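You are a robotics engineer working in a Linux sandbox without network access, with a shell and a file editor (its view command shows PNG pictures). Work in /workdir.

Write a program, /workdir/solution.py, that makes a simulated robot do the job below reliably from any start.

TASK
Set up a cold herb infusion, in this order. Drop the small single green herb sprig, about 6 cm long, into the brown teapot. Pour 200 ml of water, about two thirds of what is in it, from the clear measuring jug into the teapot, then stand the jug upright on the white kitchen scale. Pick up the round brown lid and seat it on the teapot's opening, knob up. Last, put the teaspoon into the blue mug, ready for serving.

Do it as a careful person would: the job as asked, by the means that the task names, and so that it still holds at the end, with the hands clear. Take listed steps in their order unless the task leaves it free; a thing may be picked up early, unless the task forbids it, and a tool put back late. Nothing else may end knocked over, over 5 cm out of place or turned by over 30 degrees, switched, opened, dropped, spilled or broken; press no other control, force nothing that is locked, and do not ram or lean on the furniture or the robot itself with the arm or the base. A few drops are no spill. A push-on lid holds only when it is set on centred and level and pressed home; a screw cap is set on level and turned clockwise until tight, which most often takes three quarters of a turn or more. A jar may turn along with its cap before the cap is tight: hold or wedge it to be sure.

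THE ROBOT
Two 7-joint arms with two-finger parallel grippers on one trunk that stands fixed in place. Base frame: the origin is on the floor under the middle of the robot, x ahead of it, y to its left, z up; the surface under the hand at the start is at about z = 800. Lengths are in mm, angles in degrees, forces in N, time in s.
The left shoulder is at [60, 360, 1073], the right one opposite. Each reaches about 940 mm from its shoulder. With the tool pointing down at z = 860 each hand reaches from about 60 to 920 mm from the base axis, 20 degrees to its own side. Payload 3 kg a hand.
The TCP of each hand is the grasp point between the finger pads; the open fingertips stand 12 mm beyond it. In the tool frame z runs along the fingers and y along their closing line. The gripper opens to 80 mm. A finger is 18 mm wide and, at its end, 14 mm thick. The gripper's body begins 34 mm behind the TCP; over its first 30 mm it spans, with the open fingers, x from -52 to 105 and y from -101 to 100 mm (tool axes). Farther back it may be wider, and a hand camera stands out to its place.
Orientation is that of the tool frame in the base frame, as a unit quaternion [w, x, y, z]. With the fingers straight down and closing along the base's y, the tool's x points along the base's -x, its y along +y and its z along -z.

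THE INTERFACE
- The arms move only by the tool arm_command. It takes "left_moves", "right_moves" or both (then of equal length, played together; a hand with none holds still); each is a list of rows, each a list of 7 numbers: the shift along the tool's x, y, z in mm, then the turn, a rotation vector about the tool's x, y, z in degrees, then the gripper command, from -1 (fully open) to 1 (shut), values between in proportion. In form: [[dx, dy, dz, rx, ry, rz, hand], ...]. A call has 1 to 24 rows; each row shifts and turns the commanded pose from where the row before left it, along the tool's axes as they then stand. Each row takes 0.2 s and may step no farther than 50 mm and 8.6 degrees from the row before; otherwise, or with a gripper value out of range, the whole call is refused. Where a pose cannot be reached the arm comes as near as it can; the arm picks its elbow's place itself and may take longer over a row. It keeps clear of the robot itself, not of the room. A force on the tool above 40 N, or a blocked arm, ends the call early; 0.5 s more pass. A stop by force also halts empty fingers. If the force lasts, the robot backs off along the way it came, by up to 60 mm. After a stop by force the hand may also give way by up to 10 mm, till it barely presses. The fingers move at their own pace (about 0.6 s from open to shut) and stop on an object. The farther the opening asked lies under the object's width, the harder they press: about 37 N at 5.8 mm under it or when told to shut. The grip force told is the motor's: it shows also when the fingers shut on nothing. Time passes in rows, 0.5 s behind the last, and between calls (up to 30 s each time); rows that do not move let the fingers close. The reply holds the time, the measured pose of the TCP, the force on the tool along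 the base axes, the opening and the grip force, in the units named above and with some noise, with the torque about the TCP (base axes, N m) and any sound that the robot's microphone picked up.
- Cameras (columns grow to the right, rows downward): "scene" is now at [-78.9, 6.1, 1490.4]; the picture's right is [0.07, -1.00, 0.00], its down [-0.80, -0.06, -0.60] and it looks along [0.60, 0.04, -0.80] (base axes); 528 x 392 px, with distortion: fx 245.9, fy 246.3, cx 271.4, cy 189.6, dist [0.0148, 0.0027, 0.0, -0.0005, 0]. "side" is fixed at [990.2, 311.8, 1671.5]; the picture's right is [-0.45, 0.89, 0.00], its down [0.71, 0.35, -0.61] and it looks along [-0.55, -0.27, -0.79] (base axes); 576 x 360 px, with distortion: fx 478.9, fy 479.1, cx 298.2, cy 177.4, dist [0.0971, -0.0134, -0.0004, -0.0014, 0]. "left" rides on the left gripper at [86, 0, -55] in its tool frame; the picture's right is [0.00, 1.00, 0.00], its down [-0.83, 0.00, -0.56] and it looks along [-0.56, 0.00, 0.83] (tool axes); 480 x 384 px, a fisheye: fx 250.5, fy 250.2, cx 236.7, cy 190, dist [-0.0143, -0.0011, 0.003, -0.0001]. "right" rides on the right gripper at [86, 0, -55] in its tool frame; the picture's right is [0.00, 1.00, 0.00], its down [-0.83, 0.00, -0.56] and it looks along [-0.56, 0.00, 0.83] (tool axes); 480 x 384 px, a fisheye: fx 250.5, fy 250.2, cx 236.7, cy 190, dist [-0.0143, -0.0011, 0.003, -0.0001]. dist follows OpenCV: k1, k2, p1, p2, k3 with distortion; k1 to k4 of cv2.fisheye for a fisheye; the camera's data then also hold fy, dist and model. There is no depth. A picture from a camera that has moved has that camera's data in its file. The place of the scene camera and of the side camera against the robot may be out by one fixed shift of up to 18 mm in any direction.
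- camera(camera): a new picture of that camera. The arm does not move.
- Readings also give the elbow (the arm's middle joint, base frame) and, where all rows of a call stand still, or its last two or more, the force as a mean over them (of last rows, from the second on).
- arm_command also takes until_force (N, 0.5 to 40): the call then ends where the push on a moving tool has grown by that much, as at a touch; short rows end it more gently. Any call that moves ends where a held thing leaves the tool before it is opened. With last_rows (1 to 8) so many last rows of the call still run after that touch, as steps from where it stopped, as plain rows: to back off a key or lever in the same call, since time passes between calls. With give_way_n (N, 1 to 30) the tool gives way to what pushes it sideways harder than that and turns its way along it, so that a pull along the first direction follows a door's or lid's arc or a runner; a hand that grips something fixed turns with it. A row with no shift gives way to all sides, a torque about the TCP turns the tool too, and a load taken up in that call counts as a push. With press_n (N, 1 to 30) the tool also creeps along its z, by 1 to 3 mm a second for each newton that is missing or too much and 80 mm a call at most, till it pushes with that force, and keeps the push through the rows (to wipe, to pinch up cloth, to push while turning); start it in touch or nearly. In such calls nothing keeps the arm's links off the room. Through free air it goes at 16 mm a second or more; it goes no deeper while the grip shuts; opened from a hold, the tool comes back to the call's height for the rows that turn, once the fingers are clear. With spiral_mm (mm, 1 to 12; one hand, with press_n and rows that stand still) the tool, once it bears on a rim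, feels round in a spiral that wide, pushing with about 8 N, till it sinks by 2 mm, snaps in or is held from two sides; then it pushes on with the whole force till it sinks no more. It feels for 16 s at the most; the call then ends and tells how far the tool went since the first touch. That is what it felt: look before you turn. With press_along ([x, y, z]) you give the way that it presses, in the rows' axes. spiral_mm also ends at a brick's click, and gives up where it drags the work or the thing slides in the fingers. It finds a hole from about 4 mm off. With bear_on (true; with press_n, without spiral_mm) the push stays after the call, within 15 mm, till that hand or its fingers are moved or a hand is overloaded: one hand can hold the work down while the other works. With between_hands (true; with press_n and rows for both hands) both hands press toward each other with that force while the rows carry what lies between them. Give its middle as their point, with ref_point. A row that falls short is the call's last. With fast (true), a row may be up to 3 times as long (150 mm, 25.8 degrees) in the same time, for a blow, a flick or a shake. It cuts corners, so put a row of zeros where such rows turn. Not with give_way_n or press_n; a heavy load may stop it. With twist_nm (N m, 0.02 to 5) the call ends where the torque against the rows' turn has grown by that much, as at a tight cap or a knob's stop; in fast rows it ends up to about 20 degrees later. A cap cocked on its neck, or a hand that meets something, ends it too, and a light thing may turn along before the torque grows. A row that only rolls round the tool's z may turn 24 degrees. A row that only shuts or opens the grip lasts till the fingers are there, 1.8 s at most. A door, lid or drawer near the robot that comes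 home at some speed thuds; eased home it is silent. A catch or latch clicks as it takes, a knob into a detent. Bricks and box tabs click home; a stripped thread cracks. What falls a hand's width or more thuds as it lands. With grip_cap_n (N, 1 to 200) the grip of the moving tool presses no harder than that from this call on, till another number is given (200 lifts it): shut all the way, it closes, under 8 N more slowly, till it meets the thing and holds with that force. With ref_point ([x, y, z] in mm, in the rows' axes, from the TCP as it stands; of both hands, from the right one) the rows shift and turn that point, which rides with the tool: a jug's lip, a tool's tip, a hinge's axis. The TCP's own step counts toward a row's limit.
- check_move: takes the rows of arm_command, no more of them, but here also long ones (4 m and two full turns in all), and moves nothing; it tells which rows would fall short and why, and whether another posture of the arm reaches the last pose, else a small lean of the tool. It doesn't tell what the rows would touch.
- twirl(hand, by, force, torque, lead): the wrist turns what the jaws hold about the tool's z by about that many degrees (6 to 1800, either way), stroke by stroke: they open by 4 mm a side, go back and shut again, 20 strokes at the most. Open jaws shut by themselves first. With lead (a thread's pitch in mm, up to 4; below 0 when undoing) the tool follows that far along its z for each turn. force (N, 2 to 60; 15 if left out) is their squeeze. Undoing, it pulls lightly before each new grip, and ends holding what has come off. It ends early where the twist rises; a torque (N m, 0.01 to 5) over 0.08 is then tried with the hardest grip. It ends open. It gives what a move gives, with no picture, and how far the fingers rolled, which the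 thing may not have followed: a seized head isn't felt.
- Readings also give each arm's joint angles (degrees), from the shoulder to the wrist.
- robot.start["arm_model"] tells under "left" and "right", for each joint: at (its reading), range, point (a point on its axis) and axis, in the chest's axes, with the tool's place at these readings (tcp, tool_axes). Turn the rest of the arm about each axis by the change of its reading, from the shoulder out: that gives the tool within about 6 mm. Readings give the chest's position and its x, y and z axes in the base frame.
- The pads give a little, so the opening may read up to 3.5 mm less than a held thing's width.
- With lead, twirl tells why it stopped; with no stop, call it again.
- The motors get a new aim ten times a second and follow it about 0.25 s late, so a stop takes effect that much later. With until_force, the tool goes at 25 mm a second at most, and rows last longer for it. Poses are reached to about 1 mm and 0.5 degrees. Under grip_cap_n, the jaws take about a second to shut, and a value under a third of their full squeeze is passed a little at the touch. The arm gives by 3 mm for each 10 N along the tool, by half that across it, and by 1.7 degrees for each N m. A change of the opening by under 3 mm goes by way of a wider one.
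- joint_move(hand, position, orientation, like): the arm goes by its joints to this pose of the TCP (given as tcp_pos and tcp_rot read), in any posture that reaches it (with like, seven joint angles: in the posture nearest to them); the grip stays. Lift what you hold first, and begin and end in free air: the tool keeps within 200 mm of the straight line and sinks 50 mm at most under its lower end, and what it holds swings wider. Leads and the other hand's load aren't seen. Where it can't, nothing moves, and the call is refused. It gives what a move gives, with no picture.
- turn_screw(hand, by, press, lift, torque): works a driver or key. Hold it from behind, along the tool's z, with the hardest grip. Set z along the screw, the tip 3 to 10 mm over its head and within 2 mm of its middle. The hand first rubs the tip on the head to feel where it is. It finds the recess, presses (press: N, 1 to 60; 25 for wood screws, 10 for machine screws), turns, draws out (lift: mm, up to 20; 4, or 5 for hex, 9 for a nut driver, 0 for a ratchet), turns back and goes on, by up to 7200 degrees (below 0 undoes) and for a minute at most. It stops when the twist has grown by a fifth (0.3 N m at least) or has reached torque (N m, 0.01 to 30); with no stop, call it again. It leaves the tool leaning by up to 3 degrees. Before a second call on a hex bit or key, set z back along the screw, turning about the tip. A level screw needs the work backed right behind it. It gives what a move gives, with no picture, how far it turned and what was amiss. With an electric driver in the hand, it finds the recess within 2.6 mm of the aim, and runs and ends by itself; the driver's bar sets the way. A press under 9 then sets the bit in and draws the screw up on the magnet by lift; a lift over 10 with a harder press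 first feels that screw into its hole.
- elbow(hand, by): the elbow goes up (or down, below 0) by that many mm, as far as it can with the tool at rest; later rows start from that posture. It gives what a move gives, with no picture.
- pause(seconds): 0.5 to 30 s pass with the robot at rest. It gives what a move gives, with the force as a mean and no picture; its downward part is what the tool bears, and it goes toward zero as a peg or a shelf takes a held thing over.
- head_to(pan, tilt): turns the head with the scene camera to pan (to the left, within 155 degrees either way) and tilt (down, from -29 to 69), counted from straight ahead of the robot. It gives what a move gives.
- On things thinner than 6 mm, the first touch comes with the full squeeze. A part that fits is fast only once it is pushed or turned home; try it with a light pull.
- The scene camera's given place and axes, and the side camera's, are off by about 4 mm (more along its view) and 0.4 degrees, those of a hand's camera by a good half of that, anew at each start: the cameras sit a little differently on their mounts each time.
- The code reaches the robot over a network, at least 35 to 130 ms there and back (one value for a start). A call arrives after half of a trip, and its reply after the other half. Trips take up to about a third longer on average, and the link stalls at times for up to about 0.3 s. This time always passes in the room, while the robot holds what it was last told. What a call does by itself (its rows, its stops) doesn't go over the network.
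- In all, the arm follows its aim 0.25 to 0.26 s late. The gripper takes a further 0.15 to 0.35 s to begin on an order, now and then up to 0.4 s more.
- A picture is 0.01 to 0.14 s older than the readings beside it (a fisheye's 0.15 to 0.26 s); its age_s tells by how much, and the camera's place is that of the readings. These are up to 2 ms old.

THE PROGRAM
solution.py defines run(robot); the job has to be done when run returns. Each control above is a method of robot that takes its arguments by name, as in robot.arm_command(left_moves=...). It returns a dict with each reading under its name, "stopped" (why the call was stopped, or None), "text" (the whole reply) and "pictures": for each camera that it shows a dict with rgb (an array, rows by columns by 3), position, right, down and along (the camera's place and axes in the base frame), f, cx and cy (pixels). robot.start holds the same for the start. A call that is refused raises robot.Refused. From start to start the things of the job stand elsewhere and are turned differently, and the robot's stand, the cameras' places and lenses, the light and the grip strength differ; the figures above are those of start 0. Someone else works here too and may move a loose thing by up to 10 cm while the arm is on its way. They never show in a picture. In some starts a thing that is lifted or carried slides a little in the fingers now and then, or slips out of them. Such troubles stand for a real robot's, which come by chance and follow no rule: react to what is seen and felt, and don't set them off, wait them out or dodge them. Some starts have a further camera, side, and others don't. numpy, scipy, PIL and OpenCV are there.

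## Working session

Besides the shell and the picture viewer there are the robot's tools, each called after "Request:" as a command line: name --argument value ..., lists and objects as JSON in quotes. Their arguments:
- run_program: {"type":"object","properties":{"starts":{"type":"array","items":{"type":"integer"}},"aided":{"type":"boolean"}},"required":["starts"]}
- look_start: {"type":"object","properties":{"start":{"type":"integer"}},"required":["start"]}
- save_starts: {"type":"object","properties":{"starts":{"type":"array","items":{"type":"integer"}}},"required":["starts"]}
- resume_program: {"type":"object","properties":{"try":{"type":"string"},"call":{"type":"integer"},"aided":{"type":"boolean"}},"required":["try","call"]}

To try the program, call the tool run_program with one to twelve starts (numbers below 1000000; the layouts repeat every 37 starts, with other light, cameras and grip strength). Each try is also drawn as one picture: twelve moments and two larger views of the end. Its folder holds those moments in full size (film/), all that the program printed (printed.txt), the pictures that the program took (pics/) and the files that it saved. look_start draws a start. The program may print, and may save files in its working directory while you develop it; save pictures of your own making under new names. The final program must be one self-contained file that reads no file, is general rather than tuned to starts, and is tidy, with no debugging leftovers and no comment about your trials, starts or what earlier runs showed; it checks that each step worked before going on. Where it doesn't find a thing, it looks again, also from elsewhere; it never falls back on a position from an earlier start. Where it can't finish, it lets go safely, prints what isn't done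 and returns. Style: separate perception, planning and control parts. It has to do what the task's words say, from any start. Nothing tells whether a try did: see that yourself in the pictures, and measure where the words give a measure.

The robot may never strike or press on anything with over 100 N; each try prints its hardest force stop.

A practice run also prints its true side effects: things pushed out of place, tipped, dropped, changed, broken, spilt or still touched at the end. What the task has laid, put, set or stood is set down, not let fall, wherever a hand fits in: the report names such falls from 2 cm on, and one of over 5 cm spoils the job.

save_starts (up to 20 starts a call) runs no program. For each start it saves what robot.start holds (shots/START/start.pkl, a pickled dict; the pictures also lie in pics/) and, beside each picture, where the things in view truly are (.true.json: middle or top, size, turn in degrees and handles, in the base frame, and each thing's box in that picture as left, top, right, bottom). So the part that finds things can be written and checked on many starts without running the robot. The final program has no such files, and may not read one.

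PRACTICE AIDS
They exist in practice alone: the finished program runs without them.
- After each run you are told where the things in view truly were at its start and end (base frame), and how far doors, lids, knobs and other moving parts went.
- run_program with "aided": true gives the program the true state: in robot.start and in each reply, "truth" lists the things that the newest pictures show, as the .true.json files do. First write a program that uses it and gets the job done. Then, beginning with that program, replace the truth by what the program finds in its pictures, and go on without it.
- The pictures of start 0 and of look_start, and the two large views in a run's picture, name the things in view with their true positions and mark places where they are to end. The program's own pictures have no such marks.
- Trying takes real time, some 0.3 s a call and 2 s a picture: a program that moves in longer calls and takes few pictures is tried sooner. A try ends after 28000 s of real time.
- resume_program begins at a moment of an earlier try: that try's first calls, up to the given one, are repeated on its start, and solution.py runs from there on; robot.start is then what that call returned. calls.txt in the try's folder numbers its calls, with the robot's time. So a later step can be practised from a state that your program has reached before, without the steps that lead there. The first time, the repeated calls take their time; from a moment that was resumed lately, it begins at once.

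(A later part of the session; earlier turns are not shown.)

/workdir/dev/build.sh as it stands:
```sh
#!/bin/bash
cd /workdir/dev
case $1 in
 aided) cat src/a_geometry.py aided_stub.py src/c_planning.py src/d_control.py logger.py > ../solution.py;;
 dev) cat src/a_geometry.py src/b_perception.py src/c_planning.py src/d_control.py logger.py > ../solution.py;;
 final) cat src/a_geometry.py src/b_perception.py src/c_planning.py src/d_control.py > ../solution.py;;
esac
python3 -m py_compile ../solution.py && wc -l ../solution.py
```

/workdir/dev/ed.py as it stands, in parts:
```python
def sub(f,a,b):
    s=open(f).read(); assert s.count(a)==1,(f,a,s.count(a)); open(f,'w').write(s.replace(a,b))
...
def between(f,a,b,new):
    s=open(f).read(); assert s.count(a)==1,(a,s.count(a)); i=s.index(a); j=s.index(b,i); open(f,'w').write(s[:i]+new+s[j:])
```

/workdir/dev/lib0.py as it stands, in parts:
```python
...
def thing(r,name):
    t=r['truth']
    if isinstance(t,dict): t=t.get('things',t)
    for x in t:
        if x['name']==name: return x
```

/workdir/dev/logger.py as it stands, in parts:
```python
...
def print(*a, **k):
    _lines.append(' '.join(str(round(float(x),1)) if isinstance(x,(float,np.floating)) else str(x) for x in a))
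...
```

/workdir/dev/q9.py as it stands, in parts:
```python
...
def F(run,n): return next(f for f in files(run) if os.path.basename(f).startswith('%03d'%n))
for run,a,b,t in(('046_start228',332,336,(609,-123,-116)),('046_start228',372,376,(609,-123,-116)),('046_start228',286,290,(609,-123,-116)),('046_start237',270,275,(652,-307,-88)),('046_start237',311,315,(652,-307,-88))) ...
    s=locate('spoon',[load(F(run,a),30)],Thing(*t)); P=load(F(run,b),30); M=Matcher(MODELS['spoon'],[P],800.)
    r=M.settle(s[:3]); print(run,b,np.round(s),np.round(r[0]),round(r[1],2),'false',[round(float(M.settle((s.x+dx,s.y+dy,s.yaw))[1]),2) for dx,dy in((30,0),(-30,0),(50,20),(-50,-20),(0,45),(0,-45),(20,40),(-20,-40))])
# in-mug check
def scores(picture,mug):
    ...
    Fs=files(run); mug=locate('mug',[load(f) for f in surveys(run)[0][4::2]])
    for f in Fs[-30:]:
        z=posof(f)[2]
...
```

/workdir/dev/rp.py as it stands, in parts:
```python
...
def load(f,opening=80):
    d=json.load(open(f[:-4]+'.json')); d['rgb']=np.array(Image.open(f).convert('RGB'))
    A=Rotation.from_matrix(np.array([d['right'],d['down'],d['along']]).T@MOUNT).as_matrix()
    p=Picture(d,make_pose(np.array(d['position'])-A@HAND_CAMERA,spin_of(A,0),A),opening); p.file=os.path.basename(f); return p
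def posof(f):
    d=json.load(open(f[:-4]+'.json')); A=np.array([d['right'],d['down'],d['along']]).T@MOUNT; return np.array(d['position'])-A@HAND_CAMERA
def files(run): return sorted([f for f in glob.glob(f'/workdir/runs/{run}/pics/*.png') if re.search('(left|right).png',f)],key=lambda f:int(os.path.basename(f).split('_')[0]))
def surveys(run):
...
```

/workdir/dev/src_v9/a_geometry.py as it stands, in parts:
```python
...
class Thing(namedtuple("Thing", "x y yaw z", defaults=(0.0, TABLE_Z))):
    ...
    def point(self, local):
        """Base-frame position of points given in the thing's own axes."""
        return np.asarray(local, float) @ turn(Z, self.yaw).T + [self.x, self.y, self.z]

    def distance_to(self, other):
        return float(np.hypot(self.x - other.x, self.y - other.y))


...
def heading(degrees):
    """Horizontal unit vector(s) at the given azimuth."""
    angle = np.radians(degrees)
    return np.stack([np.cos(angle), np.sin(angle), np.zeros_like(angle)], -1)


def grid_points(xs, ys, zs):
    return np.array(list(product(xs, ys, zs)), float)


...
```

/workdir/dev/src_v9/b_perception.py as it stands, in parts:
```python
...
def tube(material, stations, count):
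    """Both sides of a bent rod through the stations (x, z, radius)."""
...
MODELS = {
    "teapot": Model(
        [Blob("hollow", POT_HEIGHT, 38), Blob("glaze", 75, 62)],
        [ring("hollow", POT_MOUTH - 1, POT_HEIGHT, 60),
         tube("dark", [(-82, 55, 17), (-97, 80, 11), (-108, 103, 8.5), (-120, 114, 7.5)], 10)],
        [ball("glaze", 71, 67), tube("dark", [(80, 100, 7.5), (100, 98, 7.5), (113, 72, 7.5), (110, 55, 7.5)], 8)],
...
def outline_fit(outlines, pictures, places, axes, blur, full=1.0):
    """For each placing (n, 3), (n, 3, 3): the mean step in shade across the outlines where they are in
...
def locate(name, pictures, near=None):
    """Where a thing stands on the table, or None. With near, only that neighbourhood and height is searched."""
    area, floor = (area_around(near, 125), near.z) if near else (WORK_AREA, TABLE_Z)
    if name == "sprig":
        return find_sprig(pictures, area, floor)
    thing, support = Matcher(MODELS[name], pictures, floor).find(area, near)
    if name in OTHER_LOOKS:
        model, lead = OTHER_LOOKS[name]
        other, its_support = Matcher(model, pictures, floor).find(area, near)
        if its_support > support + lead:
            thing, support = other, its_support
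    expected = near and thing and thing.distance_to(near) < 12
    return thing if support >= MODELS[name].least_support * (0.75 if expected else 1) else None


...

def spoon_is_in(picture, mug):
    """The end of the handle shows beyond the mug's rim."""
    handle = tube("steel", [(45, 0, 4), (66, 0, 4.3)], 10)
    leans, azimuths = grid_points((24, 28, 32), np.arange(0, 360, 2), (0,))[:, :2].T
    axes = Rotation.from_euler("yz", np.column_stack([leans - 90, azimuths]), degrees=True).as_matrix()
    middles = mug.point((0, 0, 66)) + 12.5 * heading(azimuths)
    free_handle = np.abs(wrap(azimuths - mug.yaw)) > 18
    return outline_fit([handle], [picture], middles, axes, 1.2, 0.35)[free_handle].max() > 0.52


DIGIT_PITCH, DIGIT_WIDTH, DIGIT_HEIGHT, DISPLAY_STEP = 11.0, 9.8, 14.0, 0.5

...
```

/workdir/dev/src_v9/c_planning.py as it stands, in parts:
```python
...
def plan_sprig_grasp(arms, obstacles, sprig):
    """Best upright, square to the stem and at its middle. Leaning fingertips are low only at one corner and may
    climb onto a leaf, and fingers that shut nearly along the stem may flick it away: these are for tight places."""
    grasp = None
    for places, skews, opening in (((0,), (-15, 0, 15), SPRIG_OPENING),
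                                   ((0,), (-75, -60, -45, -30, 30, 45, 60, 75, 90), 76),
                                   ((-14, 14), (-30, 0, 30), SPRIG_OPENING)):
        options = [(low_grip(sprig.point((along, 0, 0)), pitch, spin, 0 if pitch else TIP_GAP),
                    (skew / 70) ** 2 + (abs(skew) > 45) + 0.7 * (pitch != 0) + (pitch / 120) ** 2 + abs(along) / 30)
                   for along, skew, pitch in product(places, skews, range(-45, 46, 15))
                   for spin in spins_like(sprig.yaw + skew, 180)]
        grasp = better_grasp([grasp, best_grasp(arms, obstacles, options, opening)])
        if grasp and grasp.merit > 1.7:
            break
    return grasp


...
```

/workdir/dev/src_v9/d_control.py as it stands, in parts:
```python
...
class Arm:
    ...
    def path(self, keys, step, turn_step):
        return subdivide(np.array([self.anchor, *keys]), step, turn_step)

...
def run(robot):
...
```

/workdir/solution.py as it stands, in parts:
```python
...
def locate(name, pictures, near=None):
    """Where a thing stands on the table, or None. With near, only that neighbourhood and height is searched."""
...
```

View /workdir/dev/v.png

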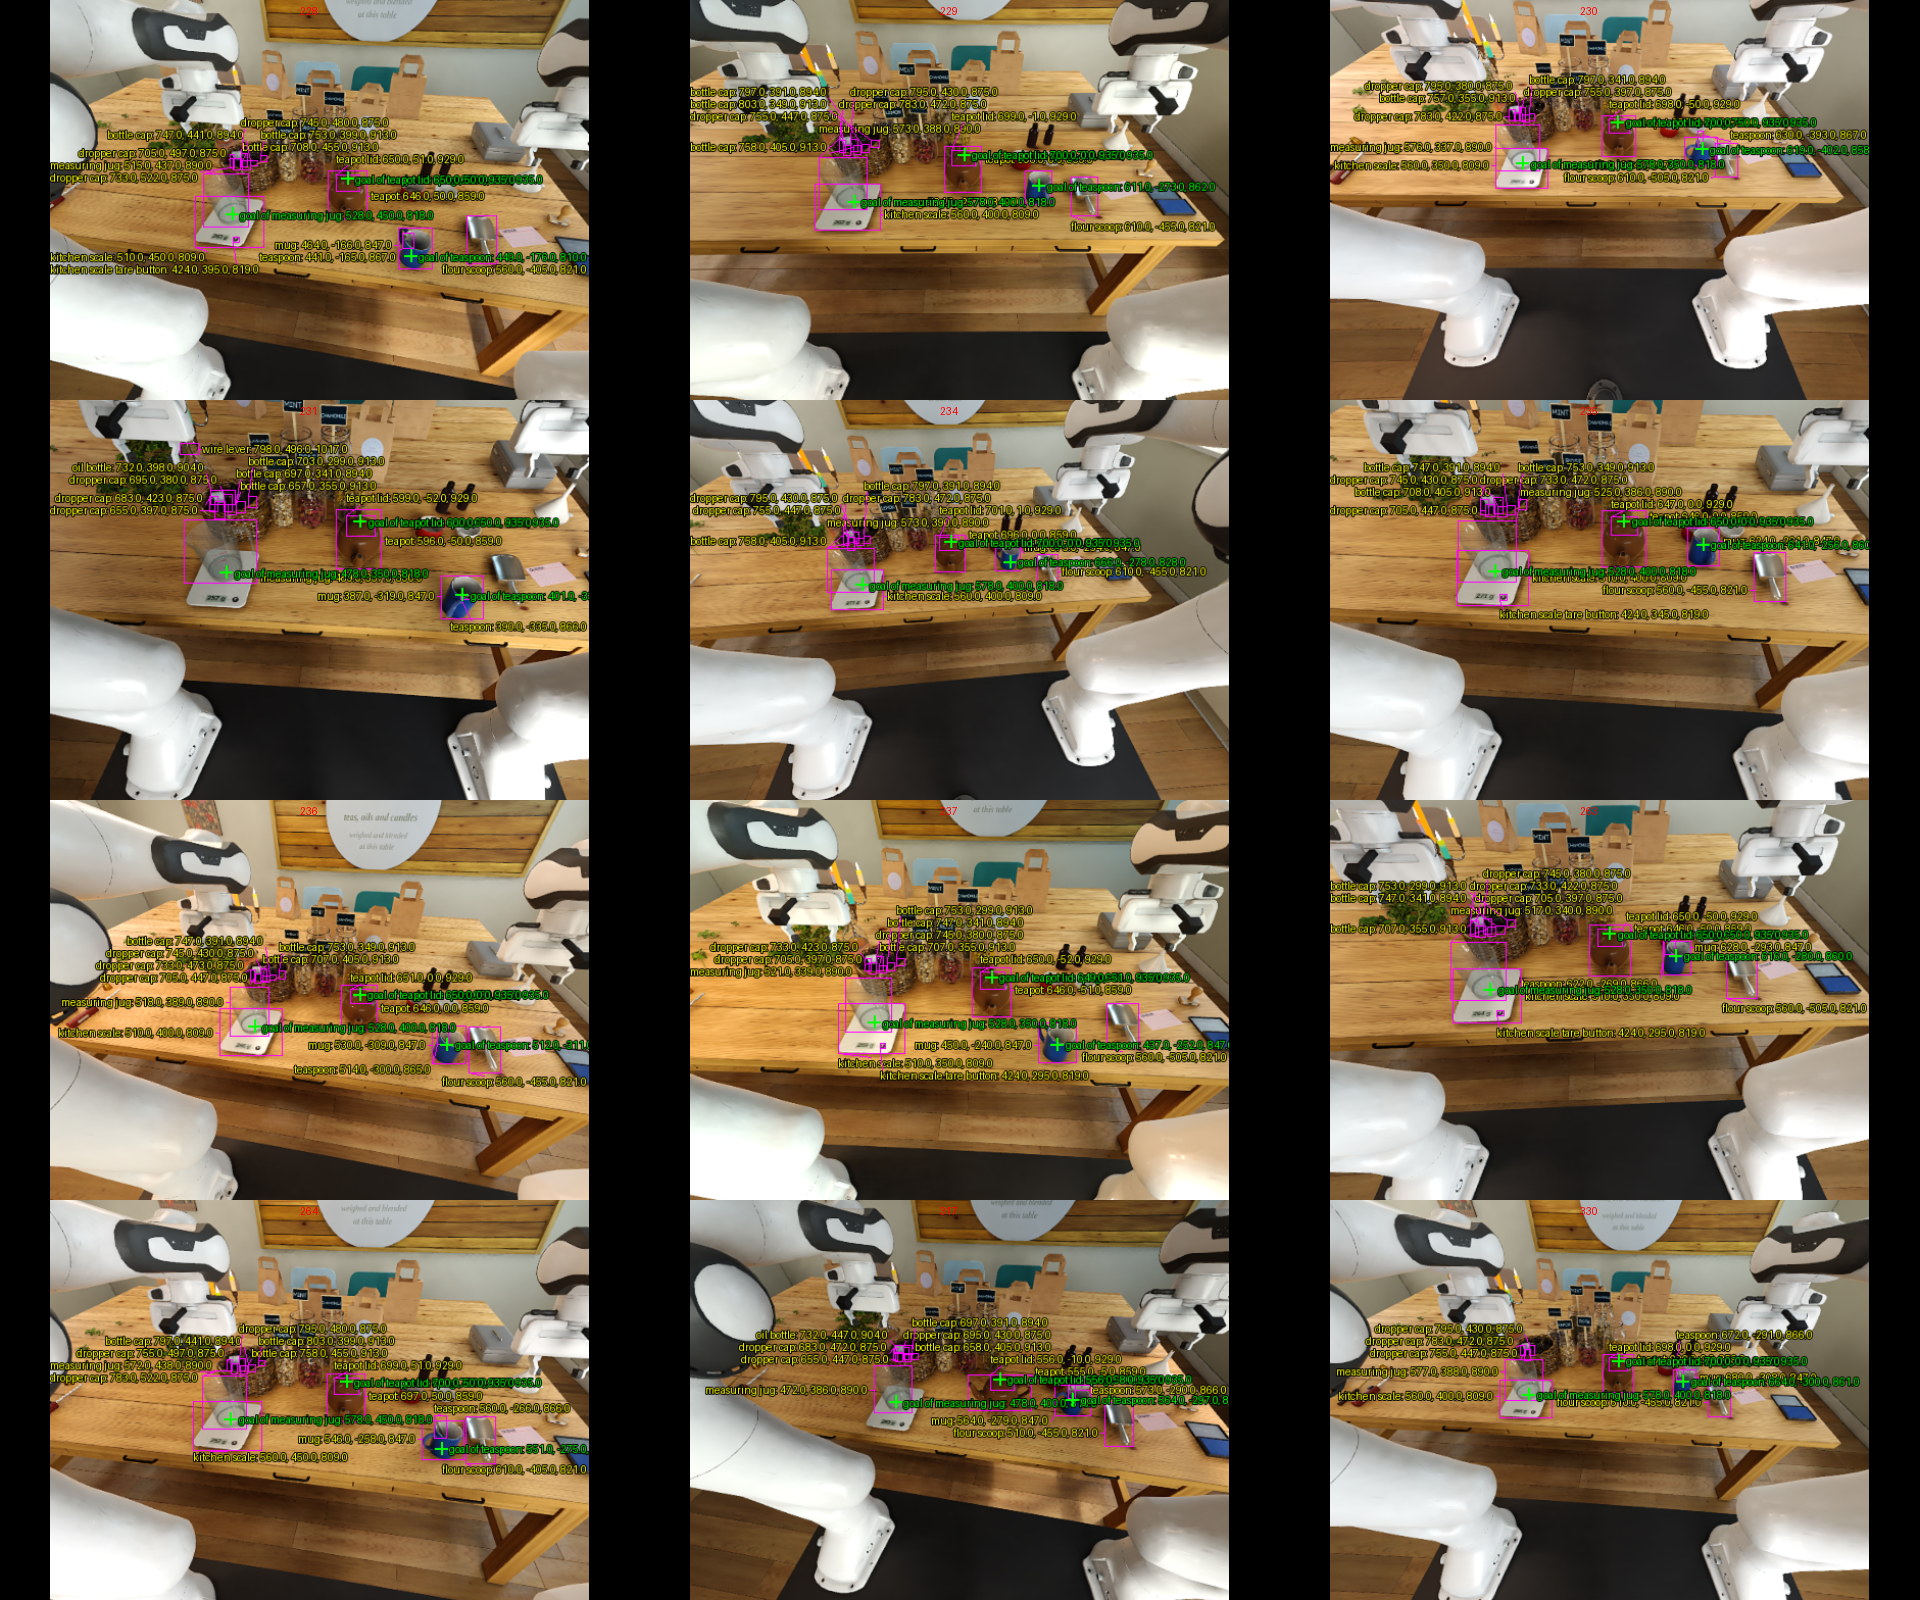

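```bash
cd /workdir/dev; python3 - <<'E'
import pickle,glob,numpy as np
rows=[]
for f in sorted(glob.glob('/workdir/runs/*/trace.pkl')):
    try: T=pickle.load(open(f,'rb'))
    except Exception as e: continue
    for s in('left','right'):
        c=[(t[3][s+'_joint angles'][3],f.split('/')[-2],s,t[0],t[2],np.round(t[3][s+'_tcp_pos']).tolist()) for t in T if len(t)>3 and isinstance(t[3],dict) and s+'_joint angles' in t[3]]
        if c: rows.append(min(c))
rows.sort()
for r in rows[:14]: print(r)
print(len(rows))
E
sed -n 392,440p ../runs/046_start228/calls.txt | tr '\n' ';'; python3 - <<'E'
import os
os.chdir('/workdir/dev')
exec(open('rp.py').read())
for f in files('046_start228'):
    n=int(os.path.basename(f).split('_')[0])
    if 392<=n<=440 and 'left' in f:
        print(os.path.basename(f),posof(f).round())
E
```

```text
(21.0, '043_start34', 'left', 226, 'play', [716.0, -46.0, 1091.0])
(22.2, '018_start12', 'left', 247, 'play', [749.0, 1.0, 1079.0])
(22.3, '014_start12', 'right', 143, 'play', [692.0, -287.0, 924.0])
(22.5, '019_start16', 'left', 49, 'play', [674.0, -100.0, 1103.0])
(23.5, '018_start8', 'left', 52, 'play', [733.0, -17.0, 1094.0])
(24.2, '035_start101', 'right', 56, 'falls_short', [688.0, 98.0, 1070.0])
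(24.3, '015_start57', 'left', 9, 'play', [736.0, 329.0, 1162.0])
(24.5, '043_start4', 'left', 101, 'play', [690.0, -74.0, 1109.0])
(24.6, '017_start3', 'left', 52, 'play', [723.0, -44.0, 1078.0])
(24.8, '019_start12', 'left', 51, 'play', [719.0, -46.0, 1079.0])
(24.8, '019_start32', 'right', 175, 'play', [737.0, 13.0, 1086.0])
(25.1, '019_start28', 'right', 174, 'play', [702.0, 53.0, 1115.0])
(25.5, '019_start35', 'left', 52, 'play', [747.0, -16.0, 1050.0])
(25.7, '044_start6', 'right', 81, 'play', [677.0, 94.0, 1106.0])
204
392 649.7 s arm_command;393 653.7 s arm_command;394 656.1 s arm_command;395 657.7 s arm_command;396 659.5 s arm_command;397 661.8 s arm_command;398 664.2 s arm_command;399 665.3 s pause;400 665.4 s camera;401 670.8 s arm_command;402 676.2 s arm_command;403 678.6 s arm_command;404 680.2 s arm_command;405 682.5 s arm_command;406 683.7 s arm_command;407 685.9 s arm_command;408 687.0 s pause;409 687.0 s camera;410 689.4 s arm_command;411 690.5 s pause;412 690.6 s camera;413 692.8 s joint_move;414 693.6 s arm_command;415 695.9 s joint_move;416 697.4 s arm_command;417 698.5 s pause;418 698.6 s camera;419 700.3 s arm_command;420 701.4 s pause;421 701.5 s camera;422 703.8 s arm_command;423 704.9 s pause;424 705.0 s camera;425 706.7 s arm_command;426 707.8 s pause;427 707.9 s camera;428 710.3 s arm_command;429 712.4 s arm_command;430 713.5 s pause;431 713.5 s camera;432 714.5 s arm_command;433 715.6 s pause;434 715.7 s camera;435 717.2 s arm_command;436 718.3 s pause;437 718.4 s camera;438 720.1 s arm_command;439 721.2 s pause;440 721.3 s camera;405_left.png [ 491.  290. 1160.]
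408_left.png [ 553.  289. 1160.]
411_left.png [ 680.  170. 1160.]
414_left.png [ 743.  169. 1160.]
```

```bash
cd /workdir/dev; python3 - <<'E'
s=open('q9.py').read()
a=s.index("for run,a,b,t in"); b=s.index("# in-mug check")
s=s[:a]+s[b:]
s=s.replace("    for f in Fs[-30:]:","    if mug is None: continue\n    for f in Fs[-(70 if run[-3:]=='228' else 30):]:")
open('q9b.py','w').write(s)
E
time python3 q9b.py 2>&1 | tail -30
```

```text
040_start217 488_right.png [0.48 0.53 0.61]
046_start228 456_right.png [0.43 0.53 0.57]
046_start228 459_right.png [0.53 0.68 0.68]
31 [[0.43 0.48 0.53 0.61]
 [0.53 0.53 0.61 0.65]
 [0.57 0.61 0.68 0.68]]
29 [[0.41 0.42 0.42 0.44]
 [0.42 0.43 0.44 0.45]
 [0.46 0.46 0.5  0.5 ]]
real	0m21.649s
user	0m20.832s
sys	0m0.171s
```

```bash
cd /workdir/runs; grep -l "lid is no longer in the hand" */printed.txt */out.txt 2>/dev/null; echo ---; cat */printed.txt | tr '|' '\n' | grep -o "Setback: .*" | sed 's/[0-9.]\+/N/g' | cut -c1-80 | sort | uniq -c | sort -rn | head -30
```

```text
043_start4/printed.txt
043_start4/out.txt
---
     55 Setback: the right arm stopped (it falls short of its pose)N 
     28 Setback: the fingers missed the spoon: they shut to N mmN 
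     26 Setback: there is no room to grasp the sprigN 
     11 Setback: the fingers missed the sprig: they shut to N mmN 
     10 Setback: the spoon slipped out of the handN 
      8 Setback: there is no room to grasp the spoonN
      8 Setback: the left arm stopped (it falls short of its pose)N
      8 Setback: the fingers missed the sprig: they shut to N mmN
      7 Setback: the sprig is no longer in the handN 
      7 Setback: the right arm stopped (it falls short of its pose)N
      6 Setback: the teapot is no longer where it wasN 
      6 Setback: the teapot is N mm from where it wasN 
      6 Setback: the lid is no longer where it wasN
      6 Setback: the left arm stopped (stopped in row N (left hand): the force on the to
      5 Setback: the lid is N mm from where it wasN
      4 Setback: the sprig is N mm from where it wasN 
      4 Setback: the spoon is no longer in the handN
      4 Setback: the right arm stopped in row N (right hand): the force on the tool chan
      4 Setback: the right arm stopped (stopped in row N (right hand): the force on the 
      4 Setback: the grip on the jug has changed from N to N mmN 
      3 Setback: the sprig is N mm from where it wasN
      3 Setback: the jug is no longer where it wasN 
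      2 Setback: there is no room to grasp the spoonN 
      2 Setback: the sprig is N mm from where it was
      2 Setback: the spoon is no longer where it wasN
      2 Setback: the spoon is no longer in the handN 
      2 Setback: the lid is N mm from where it wasN 
      2 Setback: the jug is no longer in the handN
      2 Setback: the fingers missed the lid: they shut to N mmN
      1 Setback: there is no free place for the spoonN 
```

```bash
cd /workdir/dev; cat ed.py; python3 - <<'E'
exec(open('ed.py').read())
sub(C,"(skew / 70) ** 2 + (abs(skew) > 45) + 0.7 * (pitch != 0)","(skew / 50) ** 2 + 0.7 * (pitch != 0)")
between(P,"def spoon_is_in(picture, mug):","DIGIT_PITCH, DIGIT_WIDTH, DIGIT_HEIGHT, DISPLAY_STEP =",'''def spoon_is_in(picture, mug):
    """The end of the handle shows beyond the mug's rim, flat or edge on."""
    handles = [tube("steel", [(45, 0, half_width), (66, 0, half_width)], 10) for half_width in (4, 2)]
    leans, azimuths, asides = grid_points((24, 28, 32), mug.yaw + np.arange(20, 341, 2), (-6, 0, 6)).T
    axes = Rotation.from_euler("yz", np.column_stack([leans - 90, azimuths]), degrees=True).as_matrix()
    middles = mug.point((0, 0, 66)) + 12.5 * heading(azimuths) + asides[:, None] * heading(azimuths + 90)
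    return max(outline_fit([handle], [picture], middles, axes, 1.2, 0.35).max() for handle in handles) > 0.54


''')
sub(P,'''    expected = near and thing and thing.distance_to(near) < 12
    return thing if support >= MODELS[name].least_support * (0.75 if expected else 1) else None
''','''    least = MODELS[name].least_support
    if near and thing and thing.distance_to(near) < 12:     # where it is expected, less will do
        least = min(0.75 * least, 0.33)
    return thing if support >= least else None
''')
E
diff -r src src_v9; sed -n 575,650p src/c_planning.py
```

```text
def sub(f,a,b):
    s=open(f).read(); assert s.count(a)==1,(f,a,s.count(a)); open(f,'w').write(s.replace(a,b))
G,P,C,D='src/a_geometry.py','src/b_perception.py','src/c_planning.py','src/d_control.py'
def between(f,a,b,new):
    s=open(f).read(); assert s.count(a)==1,(a,s.count(a)); i=s.index(a); j=s.index(b,i); open(f,'w').write(s[:i]+new+s[j:])
diff -r src/b_perception.py src_v9/b_perception.py
352,355c352,353
<     least = MODELS[name].least_support
<     if near and thing and thing.distance_to(near) < 12:     # where it is expected, less will do
<         least = min(0.75 * least, 0.33)
<     return thing if support >= least else None
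---
>     expected = near and thing and thing.distance_to(near) < 12
>     return thing if support >= MODELS[name].least_support * (0.75 if expected else 1) else None
526,528c524,526
<     """The end of the handle shows beyond the mug's rim, flat or edge on."""
<     handles = [tube("steel", [(45, 0, half_width), (66, 0, half_width)], 10) for half_width in (4, 2)]
<     leans, azimuths, asides = grid_points((24, 28, 32), mug.yaw + np.arange(20, 341, 2), (-6, 0, 6)).T
---
>     """The end of the handle shows beyond the mug's rim."""
>     handle = tube("steel", [(45, 0, 4), (66, 0, 4.3)], 10)
>     leans, azimuths = grid_points((24, 28, 32), np.arange(0, 360, 2), (0,))[:, :2].T
530,531c528,530
<     middles = mug.point((0, 0, 66)) + 12.5 * heading(azimuths) + asides[:, None] * heading(azimuths + 90)
<     return max(outline_fit([handle], [picture], middles, axes, 1.2, 0.35).max() for handle in handles) > 0.54
---
>     middles = mug.point((0, 0, 66)) + 12.5 * heading(azimuths)
>     free_handle = np.abs(wrap(azimuths - mug.yaw)) > 18
>     return outline_fit([handle], [picture], middles, axes, 1.2, 0.35)[free_handle].max() > 0.52
diff -r src/c_planning.py src_v9/c_planning.py
302c302
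<                     (skew / 50) ** 2 + 0.7 * (pitch != 0) + (pitch / 120) ** 2 + abs(along) / 30)
---
>                     (skew / 70) ** 2 + (abs(skew) > 45) + 0.7 * (pitch != 0) + (pitch / 120) ** 2 + abs(along) / 30)
    return best_route(arm, obstacles, [(hold, start, on_scale(scale, yaw), 0.1 * (abs(wrap(yaw - scale.yaw)) > 135))
                                       for yaw in start[3] + np.arange(-120, 121, 20)])


# ---- The spoon -----------------------------------------------------------------------

SPOON_OPENING = 26.0
SPOON_WAIST = -18.0     # here the handle arches high enough off the table for a firm grip


def spoon_grip(spoon, spin, pitch=30, along=SPOON_WAIST):
    """Tool pose with the fingertips astride the spoon, along mm from its middle. With a positive pitch
    the fingers point towards the bowl."""
    gap = np.clip(np.interp(along - 5, *SPOON_PROFILE[:, ::2].T) - 4, -1, TIP_GAP)
    return low_grip(spoon.point((along, 0, 0)), -pitch * np.sign(heading(spin) @ heading(spoon.yaw)), spin, gap)


def handle_hangs(obstacles, spoon):
    """Whether so much of the handle is past the table's edge that it hangs down."""
    return spoon.point((-35, 0, 0))[0] < obstacles.clutter.table_edge - 5


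def plan_spoon_grasp(arms, obstacles, spoon):
    """A slanted grasp of the handle, from which the spoon can be stood in the mug."""
    if handle_hangs(obstacles, spoon):
        return None
    slants = ((14, 180), (22, 180), (30, 180), (36, 180), (14, 0), (20, 0))
    options = [(spoon_grip(spoon, spin, pitch), abs(pitch - 30) / 50)
               for pitch, facing in slants for spin in spins_like(spoon.yaw + facing)]
    return best_grasp(arms, obstacles, options, SPOON_OPENING, good_clearance=18)


def plan_spoon_shift(arms, obstacles, spoon, opening=38):
    """Any grasp that lifts the spoon out of a tight place. Past the table's edge the fingers reach further down."""
    places = {SPOON_WAIST: 0.0, -35: 0.15, -55: 0.4, 0: 0.3, SPOON_BOWL: 0.4}   # with how much less sure they hold
    options = []
    for along, pitch, skew in product(places, range(-45, 46, 15), range(-30, 31, 15)):
        for spin in spins_like(spoon.yaw + skew, 180):
            pose, penalty = spoon_grip(spoon, spin, pitch, along), places[along] + (skew / 35) ** 2 + (pitch / 100) ** 2
            if along != SPOON_BOWL and handle_hangs(obstacles, spoon):
                if pose[0] + (finger_points(opening) @ tool_axes(pose)[0]).max() < obstacles.clutter.table_edge - 6:
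                    pose = shifted(pose, -14 * Z)
                else:
                    pose, penalty = shifted(pose, -2 * Z), penalty + 0.6
            options.append((pose, penalty))
    return best_grasp(arms, obstacles, options, opening, good_clearance=16)


def spoon_path(mug, azimuth, lean, hold, near_spin):
    """Tool poses that bring the spoon's tip down over the middle of the mug's mouth and slide it to the floor,
    with the handle leaning towards azimuth."""
    axes = turn(Z, azimuth + 180) @ turn(Y, 90 - lean)
    aside = (MUG_HEIGHT / 2 * np.tan(np.radians(lean)) - 2) * heading(azimuth)
    tips = mug.point(grid_points((0,), (0,), (MUG_HEIGHT + 55, MUG_HEIGHT + 12, MUG_FLOOR + 4)))
    tips[-1] -= aside
    return [held_pose(tip - SPOON_TIP * axes[:, 0], axes, hold, near_spin) for tip in tips]


def plan_spoon_stand(arm, obstacles, mug, hold):
    """The best of the paths that lower the held spoon into the mug."""
    paths, penalties = [], []
    for azimuth, lean in product(range(0, 360, 15), (15, 22)):
        for spin in spins_like(spoon_path(mug, azimuth, lean, hold, 0)[0][3]):
            paths.append(spoon_path(mug, azimuth, lean, hold, spin))
            over_handle = abs(wrap(azimuth - mug.yaw)) < 40
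            penalties.append(abs(spin - arm.aim[3]) / 2500 + (22 - lean) / 60 + 0.3 * over_handle)
    margin, clearance = rate(arm, paths, obstacles, SPOON_OPENING)
    # The fingers reach into the mug, but the rest of the hand has to stay clear of it.
    over_mug = Obstacles({"mug": mug}, obstacles.clutter).clearance(np.array(paths), HAND_BODY)
    rating = Rating(margin, np.minimum(clearance, 2 * over_mug))
    return best_of(paths, merit(rating, 24) - penalties, rating)
```

```bash
cd /workdir/dev; cat > q11.py <<'E'
exec(open('rp.py').read())
pos,neg=[],[]
for d in sorted(glob.glob('../runs/046_*')+glob.glob('../runs/04[01]_*')+glob.glob('../runs/039_*')):
    run=os.path.basename(d)
    if run[-3:] in('221','226','227'): continue
    Fs=files(run); mug=locate('mug',[load(f) for f in surveys(run)[0][4::2]])
    if mug is None: print('no mug',run); continue
    for f in Fs[-(70 if run[-3:]=='228' else 30):]:
        z=posof(f)[2]
        if 'right' in f and np.hypot(*(posof(f)[:2]-mug[:2]))<120 and 1045<z<1090:
            P=load(f,70 if z>1065 else 6); m=locate('mug',[P],mug)
            if m: (pos if z>1065 else neg).append(bool(spoon_is_in(P,m)))
print(sum(pos),len(pos),sum(neg),len(neg))
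E
time python3 q11.py; ./build.sh final; awk 'length>120' ../solution.py; time python3 mock.py 0 2>&1 | grep -E "Setback|Stopping|LIMIT|Error|Trace" | head -20
```

```text
no mug 041_start248
41 41 0 39
2075 ../solution.py
real	0m34.599s
user	0m31.283s
sys	0m0.421s

real	3m23.946s
user	6m5.553s
sys	0m1.944s
```

```bash
cd /workdir/dev; cp -r src src_v10; cp ../solution.py final_v10.py
```

```text
(no output)
```

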